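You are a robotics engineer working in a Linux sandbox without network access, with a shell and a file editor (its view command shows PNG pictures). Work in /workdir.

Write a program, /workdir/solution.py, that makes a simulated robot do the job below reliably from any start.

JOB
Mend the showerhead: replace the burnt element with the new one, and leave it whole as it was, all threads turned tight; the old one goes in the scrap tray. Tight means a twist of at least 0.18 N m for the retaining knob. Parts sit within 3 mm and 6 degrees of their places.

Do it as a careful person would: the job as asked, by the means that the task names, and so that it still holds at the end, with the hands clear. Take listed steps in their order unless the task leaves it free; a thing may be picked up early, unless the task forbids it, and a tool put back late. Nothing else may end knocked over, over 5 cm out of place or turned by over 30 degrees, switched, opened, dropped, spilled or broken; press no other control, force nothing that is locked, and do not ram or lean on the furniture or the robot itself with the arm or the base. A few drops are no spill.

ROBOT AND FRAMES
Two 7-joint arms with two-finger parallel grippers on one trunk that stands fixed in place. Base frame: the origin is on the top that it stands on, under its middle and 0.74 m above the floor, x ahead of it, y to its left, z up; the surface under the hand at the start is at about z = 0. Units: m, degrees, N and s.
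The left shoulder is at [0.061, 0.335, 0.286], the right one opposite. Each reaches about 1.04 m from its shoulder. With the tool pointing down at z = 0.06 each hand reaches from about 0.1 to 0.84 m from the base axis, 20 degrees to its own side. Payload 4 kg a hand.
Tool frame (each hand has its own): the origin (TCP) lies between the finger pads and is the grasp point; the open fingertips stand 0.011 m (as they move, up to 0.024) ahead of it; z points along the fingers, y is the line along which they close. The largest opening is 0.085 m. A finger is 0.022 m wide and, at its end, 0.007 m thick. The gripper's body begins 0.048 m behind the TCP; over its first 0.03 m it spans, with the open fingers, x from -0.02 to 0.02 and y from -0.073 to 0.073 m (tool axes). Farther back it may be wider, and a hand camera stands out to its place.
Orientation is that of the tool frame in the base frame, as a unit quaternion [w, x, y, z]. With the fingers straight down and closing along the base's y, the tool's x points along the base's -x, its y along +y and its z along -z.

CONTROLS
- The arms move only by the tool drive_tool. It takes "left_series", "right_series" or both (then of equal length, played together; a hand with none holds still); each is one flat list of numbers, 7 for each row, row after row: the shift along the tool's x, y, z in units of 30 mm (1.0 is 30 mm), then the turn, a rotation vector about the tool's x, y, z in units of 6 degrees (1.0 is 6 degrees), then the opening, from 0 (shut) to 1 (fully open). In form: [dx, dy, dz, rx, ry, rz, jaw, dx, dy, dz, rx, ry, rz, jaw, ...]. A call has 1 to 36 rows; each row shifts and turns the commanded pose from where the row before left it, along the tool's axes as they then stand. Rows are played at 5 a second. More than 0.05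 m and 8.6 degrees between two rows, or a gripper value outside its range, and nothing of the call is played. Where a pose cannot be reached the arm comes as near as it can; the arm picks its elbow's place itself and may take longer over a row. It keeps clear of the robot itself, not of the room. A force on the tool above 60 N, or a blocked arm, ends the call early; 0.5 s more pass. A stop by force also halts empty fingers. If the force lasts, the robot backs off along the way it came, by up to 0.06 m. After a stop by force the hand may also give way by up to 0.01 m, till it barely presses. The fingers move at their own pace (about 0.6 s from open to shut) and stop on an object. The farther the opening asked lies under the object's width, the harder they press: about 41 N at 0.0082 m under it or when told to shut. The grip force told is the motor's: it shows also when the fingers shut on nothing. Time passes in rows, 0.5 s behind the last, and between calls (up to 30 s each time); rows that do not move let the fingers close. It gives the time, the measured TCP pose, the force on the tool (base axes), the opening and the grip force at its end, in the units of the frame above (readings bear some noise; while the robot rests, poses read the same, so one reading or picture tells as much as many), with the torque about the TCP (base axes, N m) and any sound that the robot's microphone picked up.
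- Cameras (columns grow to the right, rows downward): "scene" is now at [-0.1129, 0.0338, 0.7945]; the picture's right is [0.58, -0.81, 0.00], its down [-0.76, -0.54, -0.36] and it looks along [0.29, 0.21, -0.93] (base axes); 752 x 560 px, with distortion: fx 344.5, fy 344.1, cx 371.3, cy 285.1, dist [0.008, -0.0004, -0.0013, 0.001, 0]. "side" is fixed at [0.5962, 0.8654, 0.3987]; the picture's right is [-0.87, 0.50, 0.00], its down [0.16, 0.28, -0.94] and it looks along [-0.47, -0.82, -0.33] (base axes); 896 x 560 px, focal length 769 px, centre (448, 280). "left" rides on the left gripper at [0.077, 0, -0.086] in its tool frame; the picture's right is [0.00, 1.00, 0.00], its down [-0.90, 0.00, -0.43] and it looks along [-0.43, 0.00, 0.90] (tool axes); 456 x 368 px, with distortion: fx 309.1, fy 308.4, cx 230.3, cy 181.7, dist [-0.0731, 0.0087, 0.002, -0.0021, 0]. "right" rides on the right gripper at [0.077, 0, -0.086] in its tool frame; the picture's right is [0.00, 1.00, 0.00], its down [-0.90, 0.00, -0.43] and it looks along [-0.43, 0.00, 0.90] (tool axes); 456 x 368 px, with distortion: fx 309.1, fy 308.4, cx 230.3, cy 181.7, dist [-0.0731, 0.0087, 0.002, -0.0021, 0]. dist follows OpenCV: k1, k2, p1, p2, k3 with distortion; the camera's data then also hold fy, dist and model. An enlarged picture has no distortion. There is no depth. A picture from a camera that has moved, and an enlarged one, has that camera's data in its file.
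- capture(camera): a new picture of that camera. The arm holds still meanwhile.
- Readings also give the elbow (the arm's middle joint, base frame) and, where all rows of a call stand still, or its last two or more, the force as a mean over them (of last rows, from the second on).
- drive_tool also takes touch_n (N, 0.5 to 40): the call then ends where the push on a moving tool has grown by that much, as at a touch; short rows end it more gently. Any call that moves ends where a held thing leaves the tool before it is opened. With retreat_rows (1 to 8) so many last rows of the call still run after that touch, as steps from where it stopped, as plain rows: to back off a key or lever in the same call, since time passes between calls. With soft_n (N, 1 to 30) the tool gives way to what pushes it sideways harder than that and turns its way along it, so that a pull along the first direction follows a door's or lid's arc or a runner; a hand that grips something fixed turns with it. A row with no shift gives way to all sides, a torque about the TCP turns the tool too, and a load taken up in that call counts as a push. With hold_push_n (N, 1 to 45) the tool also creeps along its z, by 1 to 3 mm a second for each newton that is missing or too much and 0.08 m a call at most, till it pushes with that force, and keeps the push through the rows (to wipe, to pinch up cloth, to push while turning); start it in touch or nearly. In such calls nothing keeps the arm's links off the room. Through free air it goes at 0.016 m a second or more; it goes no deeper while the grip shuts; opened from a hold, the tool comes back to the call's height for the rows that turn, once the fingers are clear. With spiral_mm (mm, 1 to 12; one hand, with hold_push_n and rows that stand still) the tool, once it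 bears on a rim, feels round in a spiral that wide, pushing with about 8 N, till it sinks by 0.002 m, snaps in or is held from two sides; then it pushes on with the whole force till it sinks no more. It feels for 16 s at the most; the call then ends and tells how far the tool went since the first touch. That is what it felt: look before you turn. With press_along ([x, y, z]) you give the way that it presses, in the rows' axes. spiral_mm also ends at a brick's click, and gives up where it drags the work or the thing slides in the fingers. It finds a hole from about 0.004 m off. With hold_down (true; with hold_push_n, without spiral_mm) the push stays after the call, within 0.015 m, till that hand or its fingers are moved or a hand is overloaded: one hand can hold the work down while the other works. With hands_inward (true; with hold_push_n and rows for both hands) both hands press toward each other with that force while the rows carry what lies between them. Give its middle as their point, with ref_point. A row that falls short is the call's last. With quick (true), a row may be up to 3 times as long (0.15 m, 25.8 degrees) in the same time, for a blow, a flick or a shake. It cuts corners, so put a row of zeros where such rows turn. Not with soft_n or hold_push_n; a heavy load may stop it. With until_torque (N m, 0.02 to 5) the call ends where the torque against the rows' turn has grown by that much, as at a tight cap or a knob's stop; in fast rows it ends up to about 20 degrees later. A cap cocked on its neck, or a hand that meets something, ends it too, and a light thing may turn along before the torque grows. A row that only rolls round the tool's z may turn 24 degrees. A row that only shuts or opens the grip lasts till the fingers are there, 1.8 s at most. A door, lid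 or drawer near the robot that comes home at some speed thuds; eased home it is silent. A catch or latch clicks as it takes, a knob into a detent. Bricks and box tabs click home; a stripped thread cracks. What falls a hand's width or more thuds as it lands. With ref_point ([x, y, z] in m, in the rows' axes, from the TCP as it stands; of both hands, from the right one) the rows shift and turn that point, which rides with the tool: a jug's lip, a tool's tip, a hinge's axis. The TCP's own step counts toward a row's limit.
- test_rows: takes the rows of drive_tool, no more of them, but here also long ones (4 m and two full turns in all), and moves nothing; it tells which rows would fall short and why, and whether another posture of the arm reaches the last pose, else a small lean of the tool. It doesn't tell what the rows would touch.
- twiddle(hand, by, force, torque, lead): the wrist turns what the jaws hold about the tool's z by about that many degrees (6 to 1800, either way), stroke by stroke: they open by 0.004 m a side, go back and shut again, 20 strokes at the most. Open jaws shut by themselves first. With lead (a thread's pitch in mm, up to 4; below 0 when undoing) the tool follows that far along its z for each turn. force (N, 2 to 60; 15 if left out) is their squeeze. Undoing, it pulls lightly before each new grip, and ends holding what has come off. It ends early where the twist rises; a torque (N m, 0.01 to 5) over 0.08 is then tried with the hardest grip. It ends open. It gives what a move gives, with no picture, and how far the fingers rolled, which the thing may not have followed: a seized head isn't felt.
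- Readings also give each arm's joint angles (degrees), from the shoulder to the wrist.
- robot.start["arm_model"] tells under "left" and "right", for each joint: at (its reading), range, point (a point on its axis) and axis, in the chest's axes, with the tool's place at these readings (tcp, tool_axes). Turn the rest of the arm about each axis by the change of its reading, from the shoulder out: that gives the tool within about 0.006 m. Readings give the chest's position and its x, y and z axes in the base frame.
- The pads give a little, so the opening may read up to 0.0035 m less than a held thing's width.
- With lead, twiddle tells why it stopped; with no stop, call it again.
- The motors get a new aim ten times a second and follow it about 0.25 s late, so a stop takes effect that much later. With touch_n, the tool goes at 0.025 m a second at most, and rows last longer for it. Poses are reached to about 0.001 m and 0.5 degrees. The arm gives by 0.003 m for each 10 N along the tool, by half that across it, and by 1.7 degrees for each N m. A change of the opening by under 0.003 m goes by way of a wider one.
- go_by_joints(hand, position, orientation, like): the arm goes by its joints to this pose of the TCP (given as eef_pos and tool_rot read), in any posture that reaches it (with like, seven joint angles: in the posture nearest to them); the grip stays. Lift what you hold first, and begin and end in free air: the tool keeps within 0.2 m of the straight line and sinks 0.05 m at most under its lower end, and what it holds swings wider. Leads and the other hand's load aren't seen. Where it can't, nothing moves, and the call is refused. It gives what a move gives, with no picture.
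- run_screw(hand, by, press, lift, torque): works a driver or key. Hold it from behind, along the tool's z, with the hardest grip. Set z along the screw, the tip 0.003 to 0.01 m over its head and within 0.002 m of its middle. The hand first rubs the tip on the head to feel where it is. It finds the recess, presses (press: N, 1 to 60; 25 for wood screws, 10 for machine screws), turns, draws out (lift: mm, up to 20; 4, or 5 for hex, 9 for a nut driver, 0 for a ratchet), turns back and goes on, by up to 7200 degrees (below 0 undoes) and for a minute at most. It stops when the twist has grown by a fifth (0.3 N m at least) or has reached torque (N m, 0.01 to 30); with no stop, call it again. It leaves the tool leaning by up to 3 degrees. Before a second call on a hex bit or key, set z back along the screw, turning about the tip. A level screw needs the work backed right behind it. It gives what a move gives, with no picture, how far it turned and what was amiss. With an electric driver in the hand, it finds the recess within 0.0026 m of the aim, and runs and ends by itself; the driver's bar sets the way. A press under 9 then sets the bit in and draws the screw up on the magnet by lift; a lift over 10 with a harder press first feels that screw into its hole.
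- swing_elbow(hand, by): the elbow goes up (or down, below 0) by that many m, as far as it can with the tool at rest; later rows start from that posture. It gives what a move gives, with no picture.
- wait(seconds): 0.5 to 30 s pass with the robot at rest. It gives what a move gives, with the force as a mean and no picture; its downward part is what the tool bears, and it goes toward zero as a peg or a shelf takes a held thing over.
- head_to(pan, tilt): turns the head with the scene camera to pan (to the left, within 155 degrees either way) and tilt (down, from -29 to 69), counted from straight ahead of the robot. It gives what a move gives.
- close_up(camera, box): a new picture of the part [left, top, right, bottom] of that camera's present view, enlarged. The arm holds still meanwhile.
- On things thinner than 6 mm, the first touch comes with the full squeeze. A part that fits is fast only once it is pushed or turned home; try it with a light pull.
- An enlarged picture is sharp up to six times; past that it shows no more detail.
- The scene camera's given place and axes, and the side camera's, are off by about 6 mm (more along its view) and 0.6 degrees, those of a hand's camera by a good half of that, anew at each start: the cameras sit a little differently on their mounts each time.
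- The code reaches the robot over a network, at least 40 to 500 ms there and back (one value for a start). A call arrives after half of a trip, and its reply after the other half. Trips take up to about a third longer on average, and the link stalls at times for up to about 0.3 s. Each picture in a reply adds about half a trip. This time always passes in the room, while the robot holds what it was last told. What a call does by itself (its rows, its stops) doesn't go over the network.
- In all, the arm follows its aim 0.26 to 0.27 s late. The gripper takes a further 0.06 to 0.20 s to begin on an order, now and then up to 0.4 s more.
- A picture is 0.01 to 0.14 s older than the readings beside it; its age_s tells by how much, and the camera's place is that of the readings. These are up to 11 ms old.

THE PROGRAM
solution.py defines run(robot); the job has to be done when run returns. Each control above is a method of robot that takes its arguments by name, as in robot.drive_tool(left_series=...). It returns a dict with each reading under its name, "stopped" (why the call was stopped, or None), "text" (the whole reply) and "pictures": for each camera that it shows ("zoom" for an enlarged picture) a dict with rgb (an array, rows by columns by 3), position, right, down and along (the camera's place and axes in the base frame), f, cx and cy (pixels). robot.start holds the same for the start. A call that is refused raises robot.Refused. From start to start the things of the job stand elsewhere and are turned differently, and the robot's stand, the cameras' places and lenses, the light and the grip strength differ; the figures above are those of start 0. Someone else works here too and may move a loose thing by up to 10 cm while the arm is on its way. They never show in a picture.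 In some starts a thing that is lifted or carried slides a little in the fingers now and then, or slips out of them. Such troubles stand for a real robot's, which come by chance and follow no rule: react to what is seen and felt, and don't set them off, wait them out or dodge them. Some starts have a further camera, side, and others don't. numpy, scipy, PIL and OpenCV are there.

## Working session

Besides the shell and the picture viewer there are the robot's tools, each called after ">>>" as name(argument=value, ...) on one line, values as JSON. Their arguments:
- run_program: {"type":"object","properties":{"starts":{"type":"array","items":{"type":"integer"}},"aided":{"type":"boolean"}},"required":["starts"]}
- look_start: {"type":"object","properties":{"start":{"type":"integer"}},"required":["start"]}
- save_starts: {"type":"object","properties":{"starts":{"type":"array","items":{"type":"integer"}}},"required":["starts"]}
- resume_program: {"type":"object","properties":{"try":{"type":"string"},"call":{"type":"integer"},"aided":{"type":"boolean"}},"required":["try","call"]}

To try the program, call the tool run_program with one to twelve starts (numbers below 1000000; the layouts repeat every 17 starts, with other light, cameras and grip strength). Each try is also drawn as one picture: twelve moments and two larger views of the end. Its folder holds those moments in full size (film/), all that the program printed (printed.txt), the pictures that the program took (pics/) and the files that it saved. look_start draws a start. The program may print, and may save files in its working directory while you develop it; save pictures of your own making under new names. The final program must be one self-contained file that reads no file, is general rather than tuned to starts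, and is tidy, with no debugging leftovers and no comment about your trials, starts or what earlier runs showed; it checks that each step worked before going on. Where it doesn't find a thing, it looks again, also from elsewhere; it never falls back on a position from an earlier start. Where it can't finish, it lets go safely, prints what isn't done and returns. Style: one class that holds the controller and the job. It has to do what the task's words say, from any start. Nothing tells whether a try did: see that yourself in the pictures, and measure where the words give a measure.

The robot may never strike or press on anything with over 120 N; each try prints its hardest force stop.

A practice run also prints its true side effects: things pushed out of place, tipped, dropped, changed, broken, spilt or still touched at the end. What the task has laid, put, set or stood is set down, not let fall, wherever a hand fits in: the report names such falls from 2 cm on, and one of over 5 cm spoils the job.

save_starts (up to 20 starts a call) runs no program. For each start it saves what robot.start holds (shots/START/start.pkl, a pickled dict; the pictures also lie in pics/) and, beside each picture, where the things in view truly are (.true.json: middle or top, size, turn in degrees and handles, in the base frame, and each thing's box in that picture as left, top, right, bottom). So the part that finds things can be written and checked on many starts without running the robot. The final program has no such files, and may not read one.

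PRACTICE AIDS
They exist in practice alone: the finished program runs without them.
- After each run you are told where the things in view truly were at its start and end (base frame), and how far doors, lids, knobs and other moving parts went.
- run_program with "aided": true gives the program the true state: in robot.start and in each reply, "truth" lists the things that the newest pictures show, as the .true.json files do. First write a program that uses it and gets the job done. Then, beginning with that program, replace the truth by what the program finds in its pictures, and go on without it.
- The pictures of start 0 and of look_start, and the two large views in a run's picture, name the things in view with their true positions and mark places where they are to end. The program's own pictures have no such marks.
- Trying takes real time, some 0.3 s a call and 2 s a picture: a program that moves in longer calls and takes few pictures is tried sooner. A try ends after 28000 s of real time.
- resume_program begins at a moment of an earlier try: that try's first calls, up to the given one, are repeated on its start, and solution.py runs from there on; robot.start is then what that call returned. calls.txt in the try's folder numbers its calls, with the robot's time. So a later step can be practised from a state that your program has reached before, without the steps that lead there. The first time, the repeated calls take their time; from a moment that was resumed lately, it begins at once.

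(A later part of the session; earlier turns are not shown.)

>>> run_program(starts=[0,1,2,4,5,6,8,9,12,13,14,16], aided=true)

```text
start 0: the program ran to its end; ended at 111 s after 53 calls; force stops 0; side effects: none; picture: runs/015_start0/film.png
truly, at the start (base frame, m): shower body middle [0.152, 0.166, 0.064], turned 133.0 degrees; spray rose middle [0.127, 0.192, 0.091], turned 133.0 degrees; new element middle [0.263, 0.438, 0.026], turned -4.0 degrees; retaining knob middle [0.127, 0.192, 0.125], turned 133.0 degrees; shower scrap top [0.237, -0.074, 0.004], turned -88.0 degrees; small orange t-shirt middle [0.429, 0.48, 0.023]; red plug middle [0.348, 0.595, 0.006], turned 55.0 degrees; red lead middle [0.463, 0.614, 0.002]; red plug middle [0.348, 0.633, 0.006], turned -84.0 degrees; spares tray middle [0.245, 0.416, 0.011], turned -103.0 degrees; black plug middle [0.398, 0.653, 0.006], turned -75.0 degrees; black plug middle [0.398, 0.691, 0.006], turned -70.0 degrees; black lead middle [0.512, 0.672, 0.002]; leaflet middle [0.598, 0.156, 0.133], turned -89.0 degrees; yellow plug middle [0.348, 0.711, 0.006], turned 69.0 degrees; scrap tray middle [0.237, -0.074, 0.011], turned -88.0 degrees
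truly, at the end (base frame, m): shower body middle [0.152, 0.166, 0.064], turned 133.0 degrees; spray rose middle [0.127, 0.193, 0.091], turned 133.0 degrees; new element middle [0.263, 0.438, 0.026], turned -4.0 degrees; retaining knob middle [0.127, 0.193, 0.125], turned 133.0 degrees; shower scrap top [0.237, -0.074, 0.004], turned -88.0 degrees; spares tray middle [0.245, 0.416, 0.011], turned -103.0 degrees; small orange t-shirt middle [0.429, 0.48, 0.023]; red plug middle [0.348, 0.595, 0.006], turned 55.0 degrees; red plug middle [0.348, 0.633, 0.006], turned -84.0 degrees; black plug middle [0.398, 0.653, 0.006], turned -75.0 degrees; red lead middle [0.463, 0.614, 0.002]; black plug middle [0.398, 0.691, 0.006], turned -70.0 degrees; black lead middle [0.512, 0.672, 0.002]; yellow lead middle [0.462, 0.73, 0.002]; leaflet middle [0.598, 0.156, 0.133], turned -89.0 degrees
ok 109.6

start 1: the program ran to its end; ended at 103 s after 52 calls; force stops 0; side effects: none; picture: runs/015_start1/film.png
truly, at the start (base frame, m): shower body middle [0.279, -0.052, 0.064], turned -150.0 degrees; spray rose middle [0.248, -0.07, 0.091], turned -150.0 degrees; new element middle [0.162, 0.221, 0.026], turned -37.0 degrees; retaining knob middle [0.248, -0.07, 0.125], turned -150.0 degrees; shower scrap top [0.188, -0.278, 0.004], turned -89.0 degrees; small yellow t-shirt middle [0.374, -0.403, 0.021]; leaflet middle [0.58, -0.007, 0.133], turned -90.0 degrees; green lead middle [0.412, -0.554, 0.002]; green plug middle [0.298, -0.535, 0.006], turned -77.0 degrees; scrap tray middle [0.188, -0.278, 0.011], turned -89.0 degrees; blue plug middle [0.348, -0.593, 0.006], turned -75.0 degrees; green plug middle [0.298, -0.573, 0.006], turned -79.0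 degrees; blue lead middle [0.462, -0.612, 0.002]; blue plug middle [0.348, -0.631, 0.006], turned 86.0 degrees; white plug middle [0.298, -0.65, 0.006], turned 89.0 degrees; small orange t-shirt middle [0.379, 0.28, 0.023]
truly, at the end (base frame, m): shower body middle [0.279, -0.052, 0.064], turned -150.0 degrees; spray rose middle [0.248, -0.071, 0.091], turned -150.0 degrees; new element middle [0.162, 0.221, 0.026], turned -37.0 degrees; retaining knob middle [0.248, -0.071, 0.125], turned -150.0 degrees; shower scrap top [0.188, -0.278, 0.004], turned -89.0 degrees; spares tray middle [0.2, 0.17, 0.011], turned -90.0 degrees; small orange t-shirt middle [0.379, 0.28, 0.023]; red plug middle [0.298, 0.395, 0.006], turned 55.0 degrees; red plug middle [0.298, 0.433, 0.006], turned -84.0 degrees; black plug middle [0.348, 0.491, 0.006], turned -70.0 degrees; yellow lead middle [0.412, 0.53, 0.002]; black plug middle [0.348, 0.453, 0.006], turned -75.0 degrees; black lead middle [0.462, 0.472, 0.002]; red lead middle [0.413, 0.414, 0.002]
ok 102.0

start 2: the program ran to its end; ended at 111 s after 51 calls; force stops 0; side effects: none; picture: runs/015_start2/film.png
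truly, at the start (base frame, m): shower body middle [0.255, -0.097, 0.064], turned -146.0 degrees; spray rose middle [0.226, -0.117, 0.091], turned -146.0 degrees; new element middle [0.204, 0.25, 0.022], turned 43.0 degrees; retaining knob middle [0.226, -0.117, 0.125], turned -146.0 degrees; shower scrap top [0.211, -0.294, 0.004], turned -102.0 degrees; small yellow t-shirt middle [0.374, -0.453, 0.021]; green lead middle [0.412, -0.604, 0.002]; leaflet middle [0.563, -0.154, 0.133], turned -89.0 degrees; blue lead middle [0.462, -0.662, 0.002]; blue plug middle [0.348, -0.643, 0.006], turned -75.0 degrees; green plug middle [0.298, -0.585, 0.006], turned -77.0 degrees; green plug middle [0.298, -0.623, 0.006], turned -79.0 degrees; blue plug middle [0.348, -0.681, 0.006], turned 86.0 degrees; small orange t-shirt middle [0.379, 0.23, 0.023]; maize cup middle [0.88, 0.08, 0.168], turned 0.0 degrees; white plug middle [0.298, -0.7, 0.006], turned 89.0 degrees
truly, at the end (base frame, m): shower body middle [0.256, -0.097, 0.064], turned -146.0 degrees; spray rose middle [0.226, -0.117, 0.091], turned -146.0 degrees; new element middle [0.204, 0.25, 0.022], turned 43.0 degrees; retaining knob middle [0.226, -0.117, 0.125], turned -146.0 degrees; shower scrap top [0.211, -0.294, 0.004], turned -102.0 degrees; red plug middle [0.298, 0.345, 0.006], turned 55.0 degrees; spares tray middle [0.202, 0.118, 0.011], turned -91.0 degrees; red plug middle [0.298, 0.383, 0.006], turned -84.0 degrees; small orange t-shirt middle [0.379, 0.23, 0.023]; black plug middle [0.348, 0.403, 0.006], turned -75.0 degrees; yellow plug middle [0.298, 0.461, 0.006], turned 69.0 degrees; black plug middle [0.348, 0.441, 0.006], turned -70.0 degrees; red lead middle [0.413, 0.364, 0.002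]; yellow plug middle [0.298, 0.499, 0.006], turned -80.0 degrees; yellow lead middle [0.412, 0.48, 0.002]; black lead middle [0.462, 0.422, 0.002]
ok 109.6

start 4: the program ran to its end; ended at 98 s after 51 calls; force stops 0; side effects: none; picture: runs/015_start4/film.png
truly, at the start (base frame, m): shower body middle [0.313, -0.088, 0.064], turned -155.0 degrees; spray rose middle [0.28, -0.103, 0.091], turned -155.0 degrees; new element middle [0.237, 0.16, 0.026], turned -145.0 degrees; retaining knob middle [0.28, -0.103, 0.125], turned -155.0 degrees; shower scrap top [0.227, -0.286, 0.004], turned -96.0 degrees; small yellow t-shirt middle [0.374, -0.453, 0.021]; leaflet middle [0.576, -0.139, 0.133], turned -93.0 degrees; small orange t-shirt middle [0.379, 0.23, 0.023]; green lead middle [0.412, -0.604, 0.002]; blue lead middle [0.462, -0.662, 0.002]; blue plug middle [0.348, -0.643, 0.006], turned -75.0 degrees; green plug middle [0.298, -0.585, 0.006], turned -77.0 degrees; green plug middle [0.298, -0.623, 0.006], turned -79.0 degrees; blue plug middle [0.348, -0.681, 0.006], turned 86.0 degrees; spares tray middle [0.204, 0.119, 0.011], turned -87.0 degrees; white plug middle [0.298, -0.7, 0.006], turned 89.0 degrees
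truly, at the end (base frame, m): shower body middle [0.313, -0.088, 0.064], turned -155.0 degrees; spray rose middle [0.28, -0.103, 0.091], turned -155.0 degrees; new element middle [0.237, 0.16, 0.026], turned -145.0 degrees; retaining knob middle [0.28, -0.103, 0.125], turned -155.0 degrees; shower scrap top [0.227, -0.286, 0.004], turned -96.0 degrees; spares tray middle [0.204, 0.119, 0.011], turned -87.0 degrees; small orange t-shirt middle [0.379, 0.23, 0.023]; red plug middle [0.298, 0.345, 0.006], turned 55.0 degrees; red plug middle [0.298, 0.383, 0.006], turned -84.0 degrees; black plug middle [0.348, 0.403, 0.006], turned -75.0 degrees; red lead middle [0.413, 0.364, 0.002]; yellow plug middle [0.298, 0.499, 0.006], turned -80.0 degrees; yellow plug middle [0.298, 0.461, 0.006], turned 69.0 degrees; black plug middle [0.348, 0.441, 0.006], turned -70.0 degrees; yellow lead middle [0.412, 0.48, 0.002]; black lead middle [0.462, 0.422, 0.002]
ok 97.7

start 5: the program ran to its end; ended at 102 s after 55 calls; force stops 0; side effects: none; picture: runs/015_start5/film.png
truly, at the start (base frame, m): shower body middle [0.15, 0.158, 0.064], turned 157.0 degrees; spray rose middle [0.117, 0.172, 0.091], turned 157.0 degrees; new element middle [0.266, 0.512, 0.022], turned -116.0 degrees; retaining knob middle [0.117, 0.172, 0.125], turned 157.0 degrees; shower scrap top [0.245, -0.078, 0.004], turned -91.0 degrees; small orange t-shirt middle [0.429, 0.48, 0.023]; red lead middle [0.463, 0.614, 0.002]; red plug middle [0.348, 0.595, 0.006], turned 55.0 degrees; black plug middle [0.398, 0.653, 0.006], turned -75.0 degrees; red plug middle [0.348, 0.633, 0.006], turned -84.0 degrees; black lead middle [0.512, 0.672, 0.002]; black plug middle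 [0.398, 0.691, 0.006], turned -70.0 degrees; leaflet middle [0.655, 0.089, 0.133], turned -90.0 degrees; scrap tray middle [0.245, -0.078, 0.011], turned -91.0 degrees; yellow lead middle [0.462, 0.73, 0.002]; yellow plug middle [0.348, 0.711, 0.006], turned 69.0 degrees
truly, at the end (base frame, m): shower body middle [0.151, 0.158, 0.064], turned 157.0 degrees; spray rose middle [0.117, 0.172, 0.091], turned 157.0 degrees; new element middle [0.266, 0.512, 0.022], turned -116.0 degrees; retaining knob middle [0.117, 0.172, 0.125], turned 157.0 degrees; shower scrap top [0.245, -0.078, 0.004], turned -91.0 degrees; red plug middle [0.348, 0.595, 0.006], turned 55.0 degrees; spares tray middle [0.25, 0.37, 0.011], turned -90.0 degrees; red plug middle [0.348, 0.633, 0.006], turned -84.0 degrees; small orange t-shirt middle [0.429, 0.48, 0.023]; black plug middle [0.398, 0.653, 0.006], turned -75.0 degrees; yellow plug middle [0.348, 0.711, 0.006], turned 69.0 degrees; black plug middle [0.398, 0.691, 0.006], turned -70.0 degrees; red lead middle [0.463, 0.614, 0.002]; yellow plug middle [0.348, 0.749, 0.006], turned -80.0 degrees; white plug middle [0.348, -0.45, 0.006], turned 89.0 degrees; black lead middle [0.512, 0.672, 0.002]
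ok 101.9

start 6: the program ran to its end; ended at 111 s after 51 calls; force stops 0; side effects: none; picture: runs/015_start6/film.png
truly, at the start (base frame, m): shower body middle [0.182, 0.018, 0.064], turned -161.0 degrees; spray rose middle [0.148, 0.007, 0.091], turned -161.0 degrees; new element middle [0.056, 0.24, 0.022], turned 126.0 degrees; retaining knob middle [0.148, 0.007, 0.125], turned -161.0 degrees; shower scrap top [0.211, -0.191, 0.004], turned -94.0 degrees; leaflet middle [0.538, -0.034, 0.133], turned -89.0 degrees; small orange t-shirt middle [0.379, 0.33, 0.023]; spares tray middle [0.219, 0.229, 0.011], turned -84.0 degrees; scrap tray middle [0.211, -0.191, 0.011], turned -94.0 degrees; red plug middle [0.298, 0.445, 0.006], turned 55.0 degrees; red lead middle [0.413, 0.464, 0.002]; small yellow t-shirt middle [0.374, -0.353, 0.021]; red plug middle [0.298, 0.483, 0.006], turned -84.0 degrees; black plug middle [0.348, 0.503, 0.006], turned -75.0 degrees
truly, at the end (base frame, m): shower body middle [0.183, 0.018, 0.064], turned -162.0 degrees; spray rose middle [0.148, 0.006, 0.091], turned -162.0 degrees; new element middle [0.056, 0.24, 0.022], turned 126.0 degrees; retaining knob middle [0.148, 0.006, 0.125], turned -162.0 degrees; shower scrap top [0.211, -0.191, 0.004], turned -94.0 degrees; black plug middle [0.348, 0.541, 0.006], turned -70.0 degrees; blue plug middle [0.348, -0.543, 0.006], turned -75.0 degrees; blue plug middle [0.348, -0.581, 0.006], turned 86.0 degrees; yellow plug middle [0.298, 0.561, 0.006], turned 69.0 degrees; yellow plug middle [0.298, 0.599, 0.006], turned -80.0 degrees; black plug middle [0.348, 0.503, 0.006], turned -75.0 degrees; green plug middle [0.298, -0.523, 0.006], turned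 -79.0 degrees; white plug middle [0.298, -0.6, 0.006], turned 89.0 degrees; green plug middle [0.298, -0.485, 0.006], turned -77.0 degrees; red plug middle [0.298, 0.483, 0.006], turned -84.0 degrees; yellow lead middle [0.412, 0.58, 0.002]
ok 110.4

start 8: the program ran to its end; ended at 109 s after 52 calls; force stops 0; side effects: none; picture: runs/015_start8/film.png
truly, at the start (base frame, m): shower body middle [0.226, 0.009, 0.064], turned 147.0 degrees; spray rose middle [0.196, 0.029, 0.091], turned 147.0 degrees; new element middle [0.158, 0.154, 0.022], turned 157.0 degrees; retaining knob middle [0.196, 0.029, 0.125], turned 147.0 degrees; shower scrap top [0.255, -0.2, 0.004], turned -97.0 degrees; small orange t-shirt middle [0.429, 0.33, 0.023]; small yellow t-shirt middle [0.424, -0.353, 0.021]; leaflet middle [0.643, -0.044, 0.133], turned -95.0 degrees; scrap tray middle [0.255, -0.2, 0.011], turned -97.0 degrees; red lead middle [0.463, 0.464, 0.002]; spares tray middle [0.267, 0.231, 0.011], turned -88.0 degrees; red plug middle [0.348, 0.445, 0.006], turned 55.0 degrees; black plug middle [0.398, 0.503, 0.006], turned -75.0 degrees; red plug middle [0.348, 0.483, 0.006], turned -84.0 degrees; black lead middle [0.512, 0.522, 0.002]; black plug middle [0.398, 0.541, 0.006], turned -70.0 degrees
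truly, at the end (base frame, m): shower body middle [0.226, 0.009, 0.064], turned 147.0 degrees; spray rose middle [0.196, 0.029, 0.091], turned 147.0 degrees; new element middle [0.158, 0.154, 0.022], turned 157.0 degrees; retaining knob middle [0.196, 0.029, 0.125], turned 147.0 degrees; shower scrap top [0.255, -0.2, 0.004], turned -97.0 degrees; spares tray middle [0.267, 0.231, 0.011], turned -88.0 degrees; green plug middle [0.348, -0.523, 0.006], turned -79.0 degrees; white plug middle [0.348, -0.6, 0.006], turned 89.0 degrees; blue plug middle [0.398, -0.543, 0.006], turned -75.0 degrees; blue plug middle [0.398, -0.581, 0.006], turned 86.0 degrees; green plug middle [0.348, -0.485, 0.006], turned -77.0 degrees; green lead middle [0.462, -0.504, 0.002]; blue lead middle [0.512, -0.562, 0.002]; small orange t-shirt middle [0.429, 0.33, 0.023]; small yellow t-shirt middle [0.424, -0.353, 0.021]; scrap tray middle [0.255, -0.2, 0.011], turned -97.0 degrees
ok 108.0

start 9: the program ran to its end; ended at 99 s after 53 calls; force stops 0; side effects: none; picture: runs/015_start9/film.png
truly, at the start (base frame, m): shower body middle [0.098, 0.127, 0.064], turned 179.0 degrees; spray rose middle [0.062, 0.128, 0.091], turned 179.0 degrees; new element middle [0.26, 0.016, 0.022], turned -167.0 degrees; retaining knob middle [0.062, 0.128, 0.125], turned 179.0 degrees; shower scrap top [0.177, -0.184, 0.004], turned -77.0 degrees; leaflet middle [0.593, -0.008, 0.133], turned -91.0 degrees; small orange t-shirt middle [0.379, 0.38, 0.023]; red lead middle [0.413, 0.514, 0.002]; black lead middle [0.462, 0.572, 0.002]; black plug middle [0.348, 0.553, 0.006], turned -75.0 degrees; red plug middle [0.298, 0.495, 0.006], turned 55.0 degrees; red plug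 middle [0.298, 0.533, 0.006], turned -84.0 degrees; black plug middle [0.348, 0.591, 0.006], turned -70.0 degrees; yellow lead middle [0.412, 0.63, 0.002]; yellow plug middle [0.298, 0.611, 0.006], turned 69.0 degrees; scrap tray middle [0.177, -0.184, 0.011], turned -77.0 degrees
truly, at the end (base frame, m): shower body middle [0.098, 0.127, 0.064], turned 179.0 degrees; spray rose middle [0.062, 0.128, 0.091], turned 179.0 degrees; new element middle [0.26, 0.016, 0.022], turned -167.0 degrees; retaining knob middle [0.062, 0.128, 0.125], turned 179.0 degrees; shower scrap top [0.177, -0.184, 0.004], turned -77.0 degrees; scrap tray middle [0.177, -0.184, 0.011], turned -77.0 degrees; black plug middle [0.348, 0.553, 0.006], turned -75.0 degrees; red plug middle [0.298, 0.533, 0.006], turned -84.0 degrees; red plug middle [0.298, 0.495, 0.006], turned 55.0 degrees; red lead middle [0.413, 0.514, 0.002]; spares tray middle [0.193, 0.299, 0.011], turned -94.0 degrees; leaflet middle [0.593, -0.008, 0.133], turned -91.0 degrees; small orange t-shirt middle [0.379, 0.38, 0.023]; small yellow t-shirt middle [0.374, -0.303, 0.021]
ok 98.9

start 12: the program ran to its end; ended at 96 s after 53 calls; force stops 0; side effects: none; picture: runs/015_start12/film.png
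truly, at the start (base frame, m): shower body middle [0.212, -0.084, 0.064], turned -176.0 degrees; spray rose middle [0.176, -0.087, 0.091], turned -176.0 degrees; new element middle [0.222, 0.055, 0.022], turned 6.0 degrees; retaining knob middle [0.176, -0.087, 0.125], turned -176.0 degrees; shower scrap top [0.249, -0.264, 0.004], turned -93.0 degrees; leaflet middle [0.649, -0.048, 0.133], turned -94.0 degrees; small yellow t-shirt middle [0.424, -0.403, 0.021]; green plug middle [0.348, -0.535, 0.006], turned -77.0 degrees; green lead middle [0.462, -0.554, 0.002]; blue plug middle [0.398, -0.593, 0.006], turned -75.0 degrees; green plug middle [0.348, -0.573, 0.006], turned -79.0 degrees; blue plug middle [0.398, -0.631, 0.006], turned 86.0 degrees; blue lead middle [0.512, -0.612, 0.002]; white plug middle [0.348, -0.65, 0.006], turned 89.0 degrees; small orange t-shirt middle [0.429, 0.28, 0.023]; bean cup middle [0.93, -0.02, 0.168], turned 0.0 degrees
truly, at the end (base frame, m): shower body middle [0.212, -0.084, 0.064], turned -177.0 degrees; spray rose middle [0.176, -0.087, 0.091], turned -177.0 degrees; new element middle [0.222, 0.055, 0.022], turned 6.0 degrees; retaining knob middle [0.176, -0.087, 0.125], turned -177.0 degrees; shower scrap top [0.249, -0.264, 0.004], turned -93.0 degrees; spares tray middle [0.226, 0.183, 0.011], turned -87.0 degrees; green plug middle [0.348, -0.573, 0.006], turned -79.0 degrees; green plug middle [0.348, -0.535, 0.006], turned -77.0 degrees; blue plug middle [0.398, -0.593, 0.006], turned -75.0 degrees; white plug middle [0.348, -0.65, 0.006], turned 89.0 degrees; blue plug middle [0.398, -0.631, 0.006], turned 86.0 degrees; small orange t-shirt middle [0.429, 0.28, 0.023]; green lead middle [0.462, -0.554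, 0.002]; small yellow t-shirt middle [0.424, -0.403, 0.021]; scrap tray middle [0.249, -0.264, 0.011], turned -93.0 degrees; blue lead middle [0.512, -0.612, 0.002]
ok 95.8

start 13: the program ran to its end; ended at 106 s after 52 calls; force stops 0; side effects: none; picture: runs/015_start13/film.png
truly, at the start (base frame, m): shower body middle [0.219, 0.152, 0.064], turned 168.0 degrees; spray rose middle [0.183, 0.16, 0.091], turned 168.0 degrees; new element middle [0.171, 0.287, 0.026], turned -170.0 degrees; retaining knob middle [0.183, 0.16, 0.125], turned 168.0 degrees; shower scrap top [0.204, -0.115, 0.004], turned -86.0 degrees; leaflet middle [0.603, 0.036, 0.133], turned -88.0 degrees; red lead middle [0.413, 0.564, 0.002]; black plug middle [0.348, 0.603, 0.006], turned -75.0 degrees; small orange t-shirt middle [0.379, 0.43, 0.023]; black lead middle [0.462, 0.622, 0.002]; black plug middle [0.348, 0.641, 0.006], turned -70.0 degrees; red plug middle [0.298, 0.545, 0.006], turned 55.0 degrees; red plug middle [0.298, 0.583, 0.006], turned -84.0 degrees; scrap tray middle [0.204, -0.115, 0.011], turned -86.0 degrees; yellow lead middle [0.412, 0.68, 0.002]; yellow plug middle [0.298, 0.661, 0.006], turned 69.0 degrees
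truly, at the end (base frame, m): shower body middle [0.219, 0.152, 0.064], turned 168.0 degrees; spray rose middle [0.183, 0.16, 0.091], turned 168.0 degrees; new element middle [0.171, 0.287, 0.026], turned -170.0 degrees; retaining knob middle [0.183, 0.16, 0.125], turned 168.0 degrees; shower scrap top [0.204, -0.115, 0.004], turned -86.0 degrees; spares tray middle [0.204, 0.326, 0.011], turned -90.0 degrees; small orange t-shirt middle [0.379, 0.43, 0.023]; black plug middle [0.348, 0.603, 0.006], turned -75.0 degrees; red plug middle [0.298, 0.545, 0.006], turned 55.0 degrees; red plug middle [0.298, 0.583, 0.006], turned -84.0 degrees; black plug middle [0.348, 0.641, 0.006], turned -70.0 degrees; red lead middle [0.413, 0.564, 0.002]; yellow plug middle [0.298, 0.661, 0.006], turned 69.0 degrees; black lead middle [0.462, 0.622, 0.002]; yellow plug middle [0.298, 0.699, 0.006], turned -80.0 degrees; yellow lead middle [0.412, 0.68, 0.002]
ok 105.3

start 14: the program ran to its end; ended at 104 s after 52 calls; force stops 0; side effects: none; picture: runs/015_start14/film.png
truly, at the start (base frame, m): shower body middle [0.219, 0.027, 0.064], turned 145.0 degrees; spray rose middle [0.19, 0.048, 0.091], turned 145.0 degrees; new element middle [0.036, 0.171, 0.022], turned -125.0 degrees; retaining knob middle [0.19, 0.048, 0.125], turned 145.0 degrees; shower scrap top [0.192, -0.237, 0.004], turned -92.0 degrees; leaflet middle [0.585, 0.012, 0.133], turned -95.0 degrees; small orange t-shirt middle [0.379, 0.33, 0.023]; small yellow t-shirt middle [0.374, -0.353, 0.021]; red lead middle [0.413, 0.464, 0.002]; scrap tray middle [0.192, -0.237, 0.011], turned -92.0 degrees; red plug middle [0.298, 0.445, 0.006], turned 55.0 degrees; black lead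 middle [0.462, 0.522, 0.002]; black plug middle [0.348, 0.503, 0.006], turned -75.0 degrees; red plug middle [0.298, 0.483, 0.006], turned -84.0 degrees; spares tray middle [0.215, 0.217, 0.011], turned -89.0 degrees; black plug middle [0.348, 0.541, 0.006], turned -70.0 degrees
truly, at the end (base frame, m): shower body middle [0.219, 0.028, 0.064], turned 145.0 degrees; spray rose middle [0.19, 0.048, 0.091], turned 145.0 degrees; new element middle [0.036, 0.171, 0.022], turned -125.0 degrees; retaining knob middle [0.19, 0.048, 0.125], turned 145.0 degrees; shower scrap top [0.192, -0.237, 0.004], turned -92.0 degrees; spares tray middle [0.215, 0.217, 0.011], turned -89.0 degrees; blue plug middle [0.348, -0.543, 0.006], turned -75.0 degrees; blue plug middle [0.348, -0.581, 0.006], turned 86.0 degrees; green plug middle [0.298, -0.523, 0.006], turned -79.0 degrees; white plug middle [0.298, -0.6, 0.006], turned 89.0 degrees; green plug middle [0.298, -0.485, 0.006], turned -77.0 degrees; green lead middle [0.412, -0.504, 0.002]; blue lead middle [0.462, -0.562, 0.002]; small yellow t-shirt middle [0.374, -0.353, 0.021]; small orange t-shirt middle [0.379, 0.33, 0.023]; red plug middle [0.298, 0.445, 0.006], turned 55.0 degrees
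ok 103.6

start 16: the program ran to its end; ended at 97 s after 53 calls; force stops 0; side effects: none; picture: runs/015_start16/film.png
truly, at the start (base frame, m): shower body middle [0.203, 0.185, 0.064], turned 172.0 degrees; spray rose middle [0.168, 0.19, 0.091], turned 172.0 degrees; new element middle [0.293, 0.352, 0.026], turned -31.0 degrees; retaining knob middle [0.168, 0.19, 0.125], turned 172.0 degrees; shower scrap top [0.234, -0.086, 0.004], turned -78.0 degrees; small orange t-shirt middle [0.429, 0.48, 0.023]; red lead middle [0.463, 0.614, 0.002]; red plug middle [0.348, 0.595, 0.006], turned 55.0 degrees; black plug middle [0.398, 0.653, 0.006], turned -75.0 degrees; red plug middle [0.348, 0.633, 0.006], turned -84.0 degrees; black plug middle [0.398, 0.691, 0.006], turned -70.0 degrees; black lead middle [0.512, 0.672, 0.002]; leaflet middle [0.632, 0.001, 0.133], turned -93.0 degrees; yellow plug middle [0.348, 0.711, 0.006], turned 69.0 degrees; yellow lead middle [0.462, 0.73, 0.002]; scrap tray middle [0.234, -0.086, 0.011], turned -78.0 degrees
truly, at the end (base frame, m): shower body middle [0.203, 0.185, 0.064], turned 172.0 degrees; spray rose middle [0.168, 0.19, 0.091], turned 172.0 degrees; new element middle [0.293, 0.352, 0.026], turned -31.0 degrees; retaining knob middle [0.168, 0.19, 0.125], turned 172.0 degrees; shower scrap top [0.234, -0.086, 0.004], turned -78.0 degrees; spares tray middle [0.251, 0.367, 0.011], turned -87.0 degrees; small orange t-shirt middle [0.429, 0.48, 0.023]; red plug middle [0.348, 0.595, 0.006], turned 55.0 degrees; red plug middle [0.348, 0.633, 0.006], turned -84.0 degrees; black plug middle [0.398, 0.653, 0.006], turned -75.0 degrees; black plug middle [0.398, 0.691, 0.006],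 turned -70.0 degrees; red lead middle [0.463, 0.614, 0.002]; yellow plug middle [0.348, 0.711, 0.006], turned 69.0 degrees; black lead middle [0.512, 0.672, 0.002]; yellow lead middle [0.462, 0.73, 0.002]; scrap tray middle [0.234, -0.086, 0.011], turned -78.0 degrees
ok 97.0
```

```bash
cd /workdir && for s in 0 5 9; do echo == $s; cut -c1-210 runs/015_start$s/log.txt | sed 's/np.float64//g' | grep -v "^survey\|^back\|^rest t=[12]"; done; ls runs/015_start0 runs/015_start0/pics | head -60
```

```text
== 0
hover t=54 right miss=[ 3.5  2.  -1.3] q=[82, 35, 0, 78, 0, 67, -34] F=[-0.2, -0.9, 1.1] w=0.0852
namespace(score=(2.302331967760747), holder='left', elbow_out=0.22, lean=30.0, wait_yaw=(167.6529288754877), stroke=((83.6529288754877), (191.6529288754877)), gaps=(np.fl
yaw t=60 right miss=[ 0.2 -0.3  0.7] q=[103, 37, 36, 80, -22, 70, -162] F=[-0.1, -0.7, 0.3] w=0.0852
yaw t=65 right miss=[0.2 0.7 0.1] q=[87, 35, 7, 79, -5, 67, -67] F=[1.1, -0.5, -0.5] w=0.0852
yaw t=67 right miss=[ 0.6  0.1 -0.4] q=[90, 35, 13, 79, -8, 67, -88] F=[-0.4, -0.5, 0.1] w=0.0852
joints True
near t=74 left miss=[ 0.9 -1.6  0. ] q=[14, 56, -70, 100, 34, 87, -49] F=[0.9, -0.9, 0.5] w=0.0511
pipe t=77 left miss=[-0.1  0.4  0. ] q=[15, 64, -61, 117, 44, 67, -58] F=[0.5, 0.0, 0.0] w=0.0511
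grip t=79 left miss=[-0.1  0.2  0.2] q=[15, 64, -61, 117, 44, 67, -58] F=[0.3, -0.6, 0.1] w=0.0246
low: every row is in reach
down t=82 right miss=[-0.5  0.7  0.2] q=[91, 38, 14, 84, -10, 60, -87] F=[-0.3, 0.2, 0.2] w=0.051
settled t=85 right miss=[ 0.9 -1.  -0.8] q=[91, 38, 14, 84, -10, 59, -87] F=[-0.3, 0.1, 0.5] w=0.051
stroke t=88 right miss=[ 0.7 -0.4  0. ] q=[103, 41, 35, 85, -25, 62, -159] F=[0.0, 0.1, 0.7] w=0.051
  holder t=88 left miss=[-0.1  0.1  0.1] q=[15, 64, -61, 117, 44, 67, -58] F=[-0.1, -1.1, -0.7] w=0.0246
stroke t=91 right miss=[ 0.8 -0.6 -0.8] q=[87, 38, 8, 84, -6, 59, -66] F=[-0.2, -0.6, -0.5] w=0.051
  holder t=91 left miss=[-0.1  0.1  0.1] q=[15, 64, -61, 117, 44, 67, -58] F=[1.2, 0.1, 0.5] w=0.0246
stroke t=92 right miss=[ 0.7 -0.4 -0.5] q=[91, 38, 14, 84, -10, 59, -87] F=[-0.1, 0.0, 0.1] w=0.051
  holder t=92 left miss=[-0.1  0.1  0.1] q=[15, 64, -61, 117, 44, 67, -58] F=[-0.5, -0.7, -0.7] w=0.0246
elem t=110 right miss=[ 0.7  1.2 -0.2] q=[74, 53, -6, 67, 16, 31, -18] F=[0.0, 0.1, -0.5] w=0.051
[2.51144748e-01 4.05068966e-01 1.18621778e-01 2.50201001e+02
 3.00000000e+01]
== 5
hover t=44 right miss=[-0.3 -1.7  1. ] q=[82, 32, -2, 84, 1, 65, -21] F=[-0.7, 0.8, 0.2] w=0.0852
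namespace(score=(3.698001512812745), holder='left', elbow_out=0.22, lean=36.0, wait_yaw=(207.52847574683858), stroke=((75.52847574683858), (255.52847574683858)), gaps=(np
yaw t=51 right miss=[-0.3 -0.6 -0.1] q=[108, 35, 41, 85, -24, 68, -168] F=[-0.6, -0.5, 0.0] w=0.0852
yaw t=56 right miss=[-0.4  0.3  0.1] q=[80, 32, -5, 84, 3, 65, -10] F=[-1.0, 0.9, -0.7] w=0.0852
yaw t=59 right miss=[-0.2  0.4  0.5] q=[88, 32, 7, 84, -4, 65, -52] F=[-0.4, -0.4, 0.1] w=0.0852
joints True
near t=64 left miss=[-0.6 -0.5 -1.1] q=[2, 60, -68, 98, 28, 86, -56] F=[-1.3, 0.2, -0.6] w=0.0512
pipe t=67 left miss=[0.3 0.2 0. ] q=[3, 67, -61, 115, 38, 65, -65] F=[0.2, 0.1, 0.3] w=0.0512
grip t=69 left miss=[0.4 0.3 0.1] q=[3, 67, -61, 115, 38, 65, -65] F=[-0.3, 0.5, 0.1] w=0.0248
low: every row is in reach
down t=70 right miss=[-0.2  0.9 -0.1] q=[88, 35, 7, 88, -5, 56, -52] F=[0.4, 0.2, -0.5] w=0.0513
settled t=73 right miss=[0.6 0.3 0.6] q=[88, 35, 7, 88, -5, 56, -52] F=[-0.5, -0.2, 0.1] w=0.0513
stroke t=76 right miss=[-0.4 -0.1  0.5] q=[108, 40, 41, 89, -29, 62, -164] F=[-0.6, -0.1, -0.5] w=0.0513
  holder t=76 left miss=[0.4 0.2 0.1] q=[3, 67, -61, 115, 38, 65, -65] F=[-0.1, 0.0, 0.3] w=0.0248
stroke t=80 right miss=[ 0.4 -0.1  0. ] q=[79, 36, -6, 88, 4, 56, -11] F=[0.7, -0.6, 1.0] w=0.0513
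  holder t=80 left miss=[0.5 0.2 0.1] q=[3, 67, -61, 115, 38, 65, -65] F=[0.2, -1.6, 0.3] w=0.0248
stroke t=82 right miss=[-0.3 -0.4  0.7] q=[88, 35, 7, 89, -5, 56, -51] F=[-0.1, -1.1, -1.1] w=0.0513
  holder t=82 left miss=[0.5 0.2 0.1] q=[3, 67, -61, 115, 38, 65, -65] F=[-0.1, -0.1, 0.1] w=0.0248
rest t=91 left miss=[-0.4  0.3  0. ] q=[-40, 8, -1, 98, 0, 73, 0] F=[-0.6, 0.3, -0.9] w=0.0503
elem t=102 left miss=[-0.3 -0.5 -0.5] q=[-40, 14, 2, 132, -1, 34, -18] F=[0.3, -0.2, 0.1] w=0.0503
[2.6600000e-01 5.1200000e-01 1.2400000e-01 2.4146226e+02 0.0000000e+00]
== 9
hover t=45 right miss=[-0.8  0.2  0. ] q=[88, 26, -3, 94, 1, 60, -21] F=[0.2, 0.4, -0.3] w=0.085
namespace(score=(4.400799999999999), holder='left', elbow_out=0.0, lean=36.0, wait_yaw=(225.74885711380819), stroke=((105.74885711380819), (345.7488571138082)), gaps=(np.
yaw t=51 right miss=[-0.4 -0.1  0.2] q=[112, 28, 33, 95, -16, 62, -148] F=[0.4, 0.0, 0.7] w=0.085
yaw t=58 right miss=[ 0.3  0.3 -0.2] q=[72, 29, -26, 93, 14, 62, 64] F=[-0.7, 0.1, 0.1] w=0.085
yaw t=62 right miss=[-0.7 -0.4  0. ] q=[92, 26, 3, 94, -2, 60, -43] F=[-0.9, 0.3, 0.2] w=0.085
joints True
near t=68 left miss=[ 1.2 -0.4 -0.8] q=[30, 32, 0, 113, -18, 68, -18] F=[0.1, -1.0, 0.3] w=0.0513
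pipe t=70 left miss=[-0.6 -0.1  0.4] q=[33, 44, -6, 127, -26, 42, -13] F=[0.7, -0.3, 0.2] w=0.0513
grip t=72 left miss=[ 0.3 -0.5  0. ] q=[33, 44, -6, 127, -26, 42, -13] F=[-1.6, -0.1, -0.4] w=0.0247
low: every row is in reach
down t=73 right miss=[-0.2  1.3 -0.6] q=[92, 30, 4, 98, -3, 52, -42] F=[0.6, -0.5, 0.6] w=0.0512
settled t=76 right miss=[-0.5  0.4 -0.5] q=[92, 30, 4, 98, -3, 52, -42] F=[0.4, -0.2, -0.3] w=0.0512
stroke t=79 right miss=[ 1.1 -1.4 -0.6] q=[113, 33, 36, 100, -23, 55, -143] F=[-0.4, -0.6, -1.2] w=0.0512
  holder t=79 left miss=[ 0.3 -0.4  0. ] q=[33, 44, -6, 127, -26, 42, -13] F=[0.1, 0.5, 0.3] w=0.0247
stroke t=84 right miss=[ 0.7 -0.7  0.3] q=[71, 33, -28, 98, 18, 54, 60] F=[-0.2, -0.2, -0.1] w=0.0512
  holder t=84 left miss=[ 0.4 -0.4  0. ] q=[33, 44, -6, 127, -26, 42, -13] F=[-1.0, 0.3, 0.0] w=0.0247
stroke t=87 right miss=[ 0.2 -0.3  0.4] q=[92, 30, 4, 98, -3, 52, -42] F=[0.1, -0.3, -0.1] w=0.0512
  holder t=87 left miss=[ 0.3 -0.4  0. ] q=[33, 44, -6, 127, -26, 42, -13] F=[0.8, 0.4, 0.6] w=0.0247
rest t=95 left miss=[ 0.3 -0.4 -0.2] q=[-37, 8, 3, 99, -1, 73, 0] F=[-0.9, -0.6, 0.4] w=0.0504
elem t=99 right miss=[-0.3 -0.9  0. ] q=[66, 26, 9, 111, -6, 43, -15] F=[-0.3, -0.5, -0.2] w=0.0512
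[2.60000000e-01 1.60000000e-02 1.24000000e-01 2.19963422e+02
 0.00000000e+00]
runs/015_start0:
calls.txt
film
film.png
log.txt
pics
printed.txt
solution.py

runs/015_start0/pics:
000_left.json
000_left.png
000_right.json
000_right.png
000_scene.json
000_scene.png
000_side.json
000_side.png
007_left.json
007_left.png
009_left.json
009_left.png
012_left.json
012_left.png
014_right.json
014_right.png
017_right.json
017_right.png
020_right.json
020_right.png
025_right.json
025_right.png
026_zoom.json
026_zoom.png
029_zoom.json
029_zoom.png
033_zoom.json
033_zoom.png
035_zoom.json
035_zoom.png
038_zoom.json
038_zoom.png
046_right.json
046_right.png
064_zoom.json
064_zoom.png
068_right.json
068_right.png
069_zoom.json
069_zoom.png
```

View /workdir/runs/015_start0/film.png

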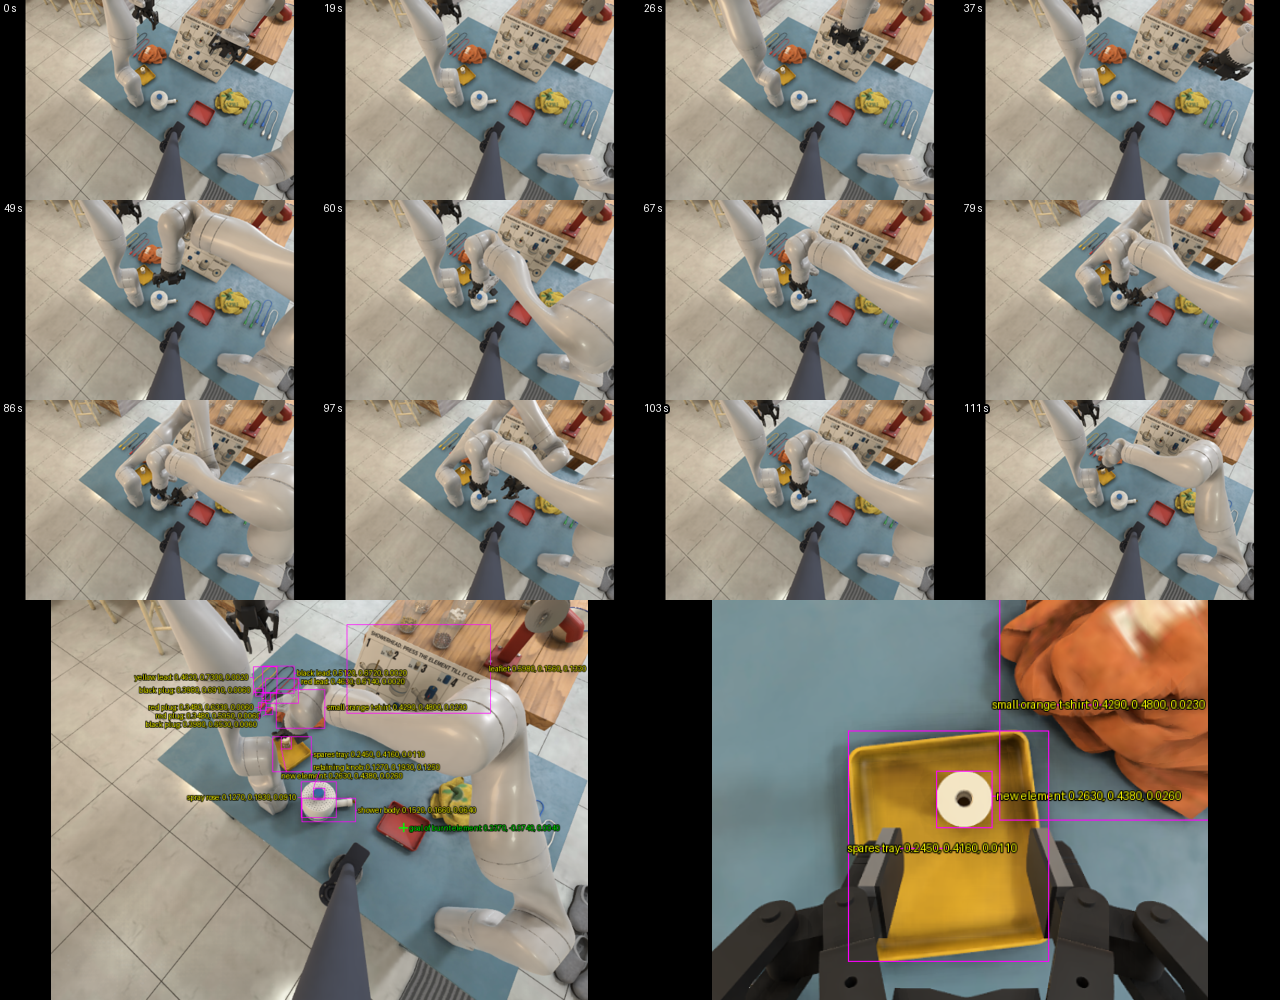

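```bash
cd /workdir && grep -h "^hover\|^down\|^settled\|^elem\|^near" runs/015_start*/log.txt | sed 's/ q=.*//' | awk '{printf "%s | ", $0; if (NR%5==0) print ""}' | sed 's/t=[0-9]* //g; s/miss=//g'; sed -n 1,60p runs/015_start0/calls.txt | cut -c1-100 | sed -n 18,45p
```

```text
hover right [ 3.5  2.  -1.3] | near left [ 0.9 -1.6  0. ] | down right [-0.5  0.7  0.2] | settled right [ 0.9 -1.  -0.8] | elem right [ 0.7  1.2 -0.2] | 
hover right [ 1.3 -0.5  0.9] | near left [1.5 1.2 1.7] | down right [-0.   0.1  1.6] | settled right [ 0.7 -0.   0.5] | elem right [-0.4 -1.4 -0.6] | 
hover left [-0.3 -0.8  2.2] | near right [ 0.8 -0.4 -0.7] | down left [1.8 0.4 1.1] | settled left [0.4 0.  0.7] | elem left [-1.9  0.4 -0.3] | 
hover right [-1.1  1.9 -0.3] | near left [ 1.2  1.4 -0.6] | down right [ 0.5 -0.5  0.9] | settled right [-0.2 -0.2 -0.2] | elem right [-1.5 -1.1 -0. ] | 
hover left [0.2 0.8 0.3] | near right [0.7 0.  0.7] | down left [-0.8 -0.3 -0.7] | settled left [ 0.2 -0.2 -0.5] | elem left [0.  0.6 0.6] | 
hover right [-0.9 -1.   0.9] | near left [-0.3 -1.6 -0.7] | down right [0.5 0.7 0.4] | settled right [ 0.1  0.6 -0.1] | elem right [-1.5  0.8 -0.7] | 
hover right [-1.2  0.8  1.4] | near left [0.6 0.5 0.9] | down right [ 0.1 -0.6  1. ] | settled right [-0.5  0.   0. ] | elem right [0.7 1.  0.4] | 
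hover right [-0.4 -0.5 -1.3] | near left [-1.4 -0.8 -2.5] | down right [ 2.  -0.5 -0.5] | settled right [ 0.   0.  -0.2] | elem right [-2.1 -0.3  1.7] | 
hover right [-0.3 -1.7  1. ] | near left [-0.6 -0.5 -1.1] | down right [-0.2  0.9 -0.1] | settled right [0.6 0.3 0.6] | elem left [-0.3 -0.5 -0.5] | 
hover left [2.4 1.5 0.1] | near right [-1.4  1.3 -1.2] | down left [-0.1 -0.9  0.1] | settled left [0.7 0.5 0. ] | hover left [ 0.9 -0.   0.7] | 
near right [-0.9  0.6 -1.2] | down left [-0.6 -1.6 -1.2] | settled left [0.3 0.3 0. ] | elem left [-0.1  1.3  3. ] | hover right [-0.8  0.2  0. ] | 
near left [ 1.2 -0.4 -0.8] | down right [-0.2  1.3 -0.6] | settled right [-0.5  0.4 -0.5] | elem right [-0.3 -0.9  0. ] | 18 50.1 s drive_tool
19 50.5 s capture
20 51.1 s close_up
21 52.8 s drive_tool
22 53.9 s drive_tool
23 54.3 s close_up
24 60.1 s drive_tool
25 60.5 s close_up
26 64.7 s drive_tool
27 65.1 s close_up
28 67.1 s drive_tool
29 67.5 s close_up
30 72.2 s go_by_joints
31 73.8 s drive_tool
32 75.3 s drive_tool
33 77.4 s drive_tool
34 79.1 s drive_tool
35 79.5 s capture
36 80.2 s test_rows
37 81.5 s drive_tool
38 82.8 s drive_tool
39 84.1 s drive_tool
40 85.4 s drive_tool
41 88.0 s drive_tool
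42 91.0 s drive_tool
43 92.5 s drive_tool
44 93.8 s drive_tool
45 95.5 s drive_tool
```

```bash
cd /workdir && cat sheet.py; f=""; for s in 0 1 8 14; do f="$f $(ls runs/015_start$s/pics/*_left.png runs/015_start$s/pics/*_right.png | sort | sed -n 3,8p)"; done; python sheet.py v/a.png 6 300 $f
```

```text
import sys,cv2,numpy as np
def sheet(files,out,cols,w=None,labels=None):
    ims=[cv2.imread(f) if isinstance(f,str) else f for f in files]
    w=w or ims[0].shape[1]
    ims=[cv2.resize(i,(w,int(i.shape[0]*w/i.shape[1])),interpolation=cv2.INTER_AREA if w<i.shape[1] else cv2.INTER_CUBIC) for i in ims]
    h=max(i.shape[0] for i in ims)
    rows=(len(ims)+cols-1)//cols
    S=np.zeros((rows*h,cols*w,3),np.uint8)
    for k,i in enumerate(ims):
        r,c=divmod(k,cols)
        S[r*h:r*h+i.shape[0],c*w:c*w+w]=i
        l=labels[k] if labels else (files[k] if isinstance(files[k],str) else str(k))
        cv2.putText(S,str(l)[-40:],(c*w+4,r*h+16),0,0.5,(0,0,0),3);cv2.putText(S,str(l)[-40:],(c*w+4,r*h+16),0,0.5,(0,255,255),1)
    cv2.imwrite(out,S)
if __name__=='__main__':
    sheet(sys.argv[4:],sys.argv[1],int(sys.argv[2]),int(sys.argv[3]))
```

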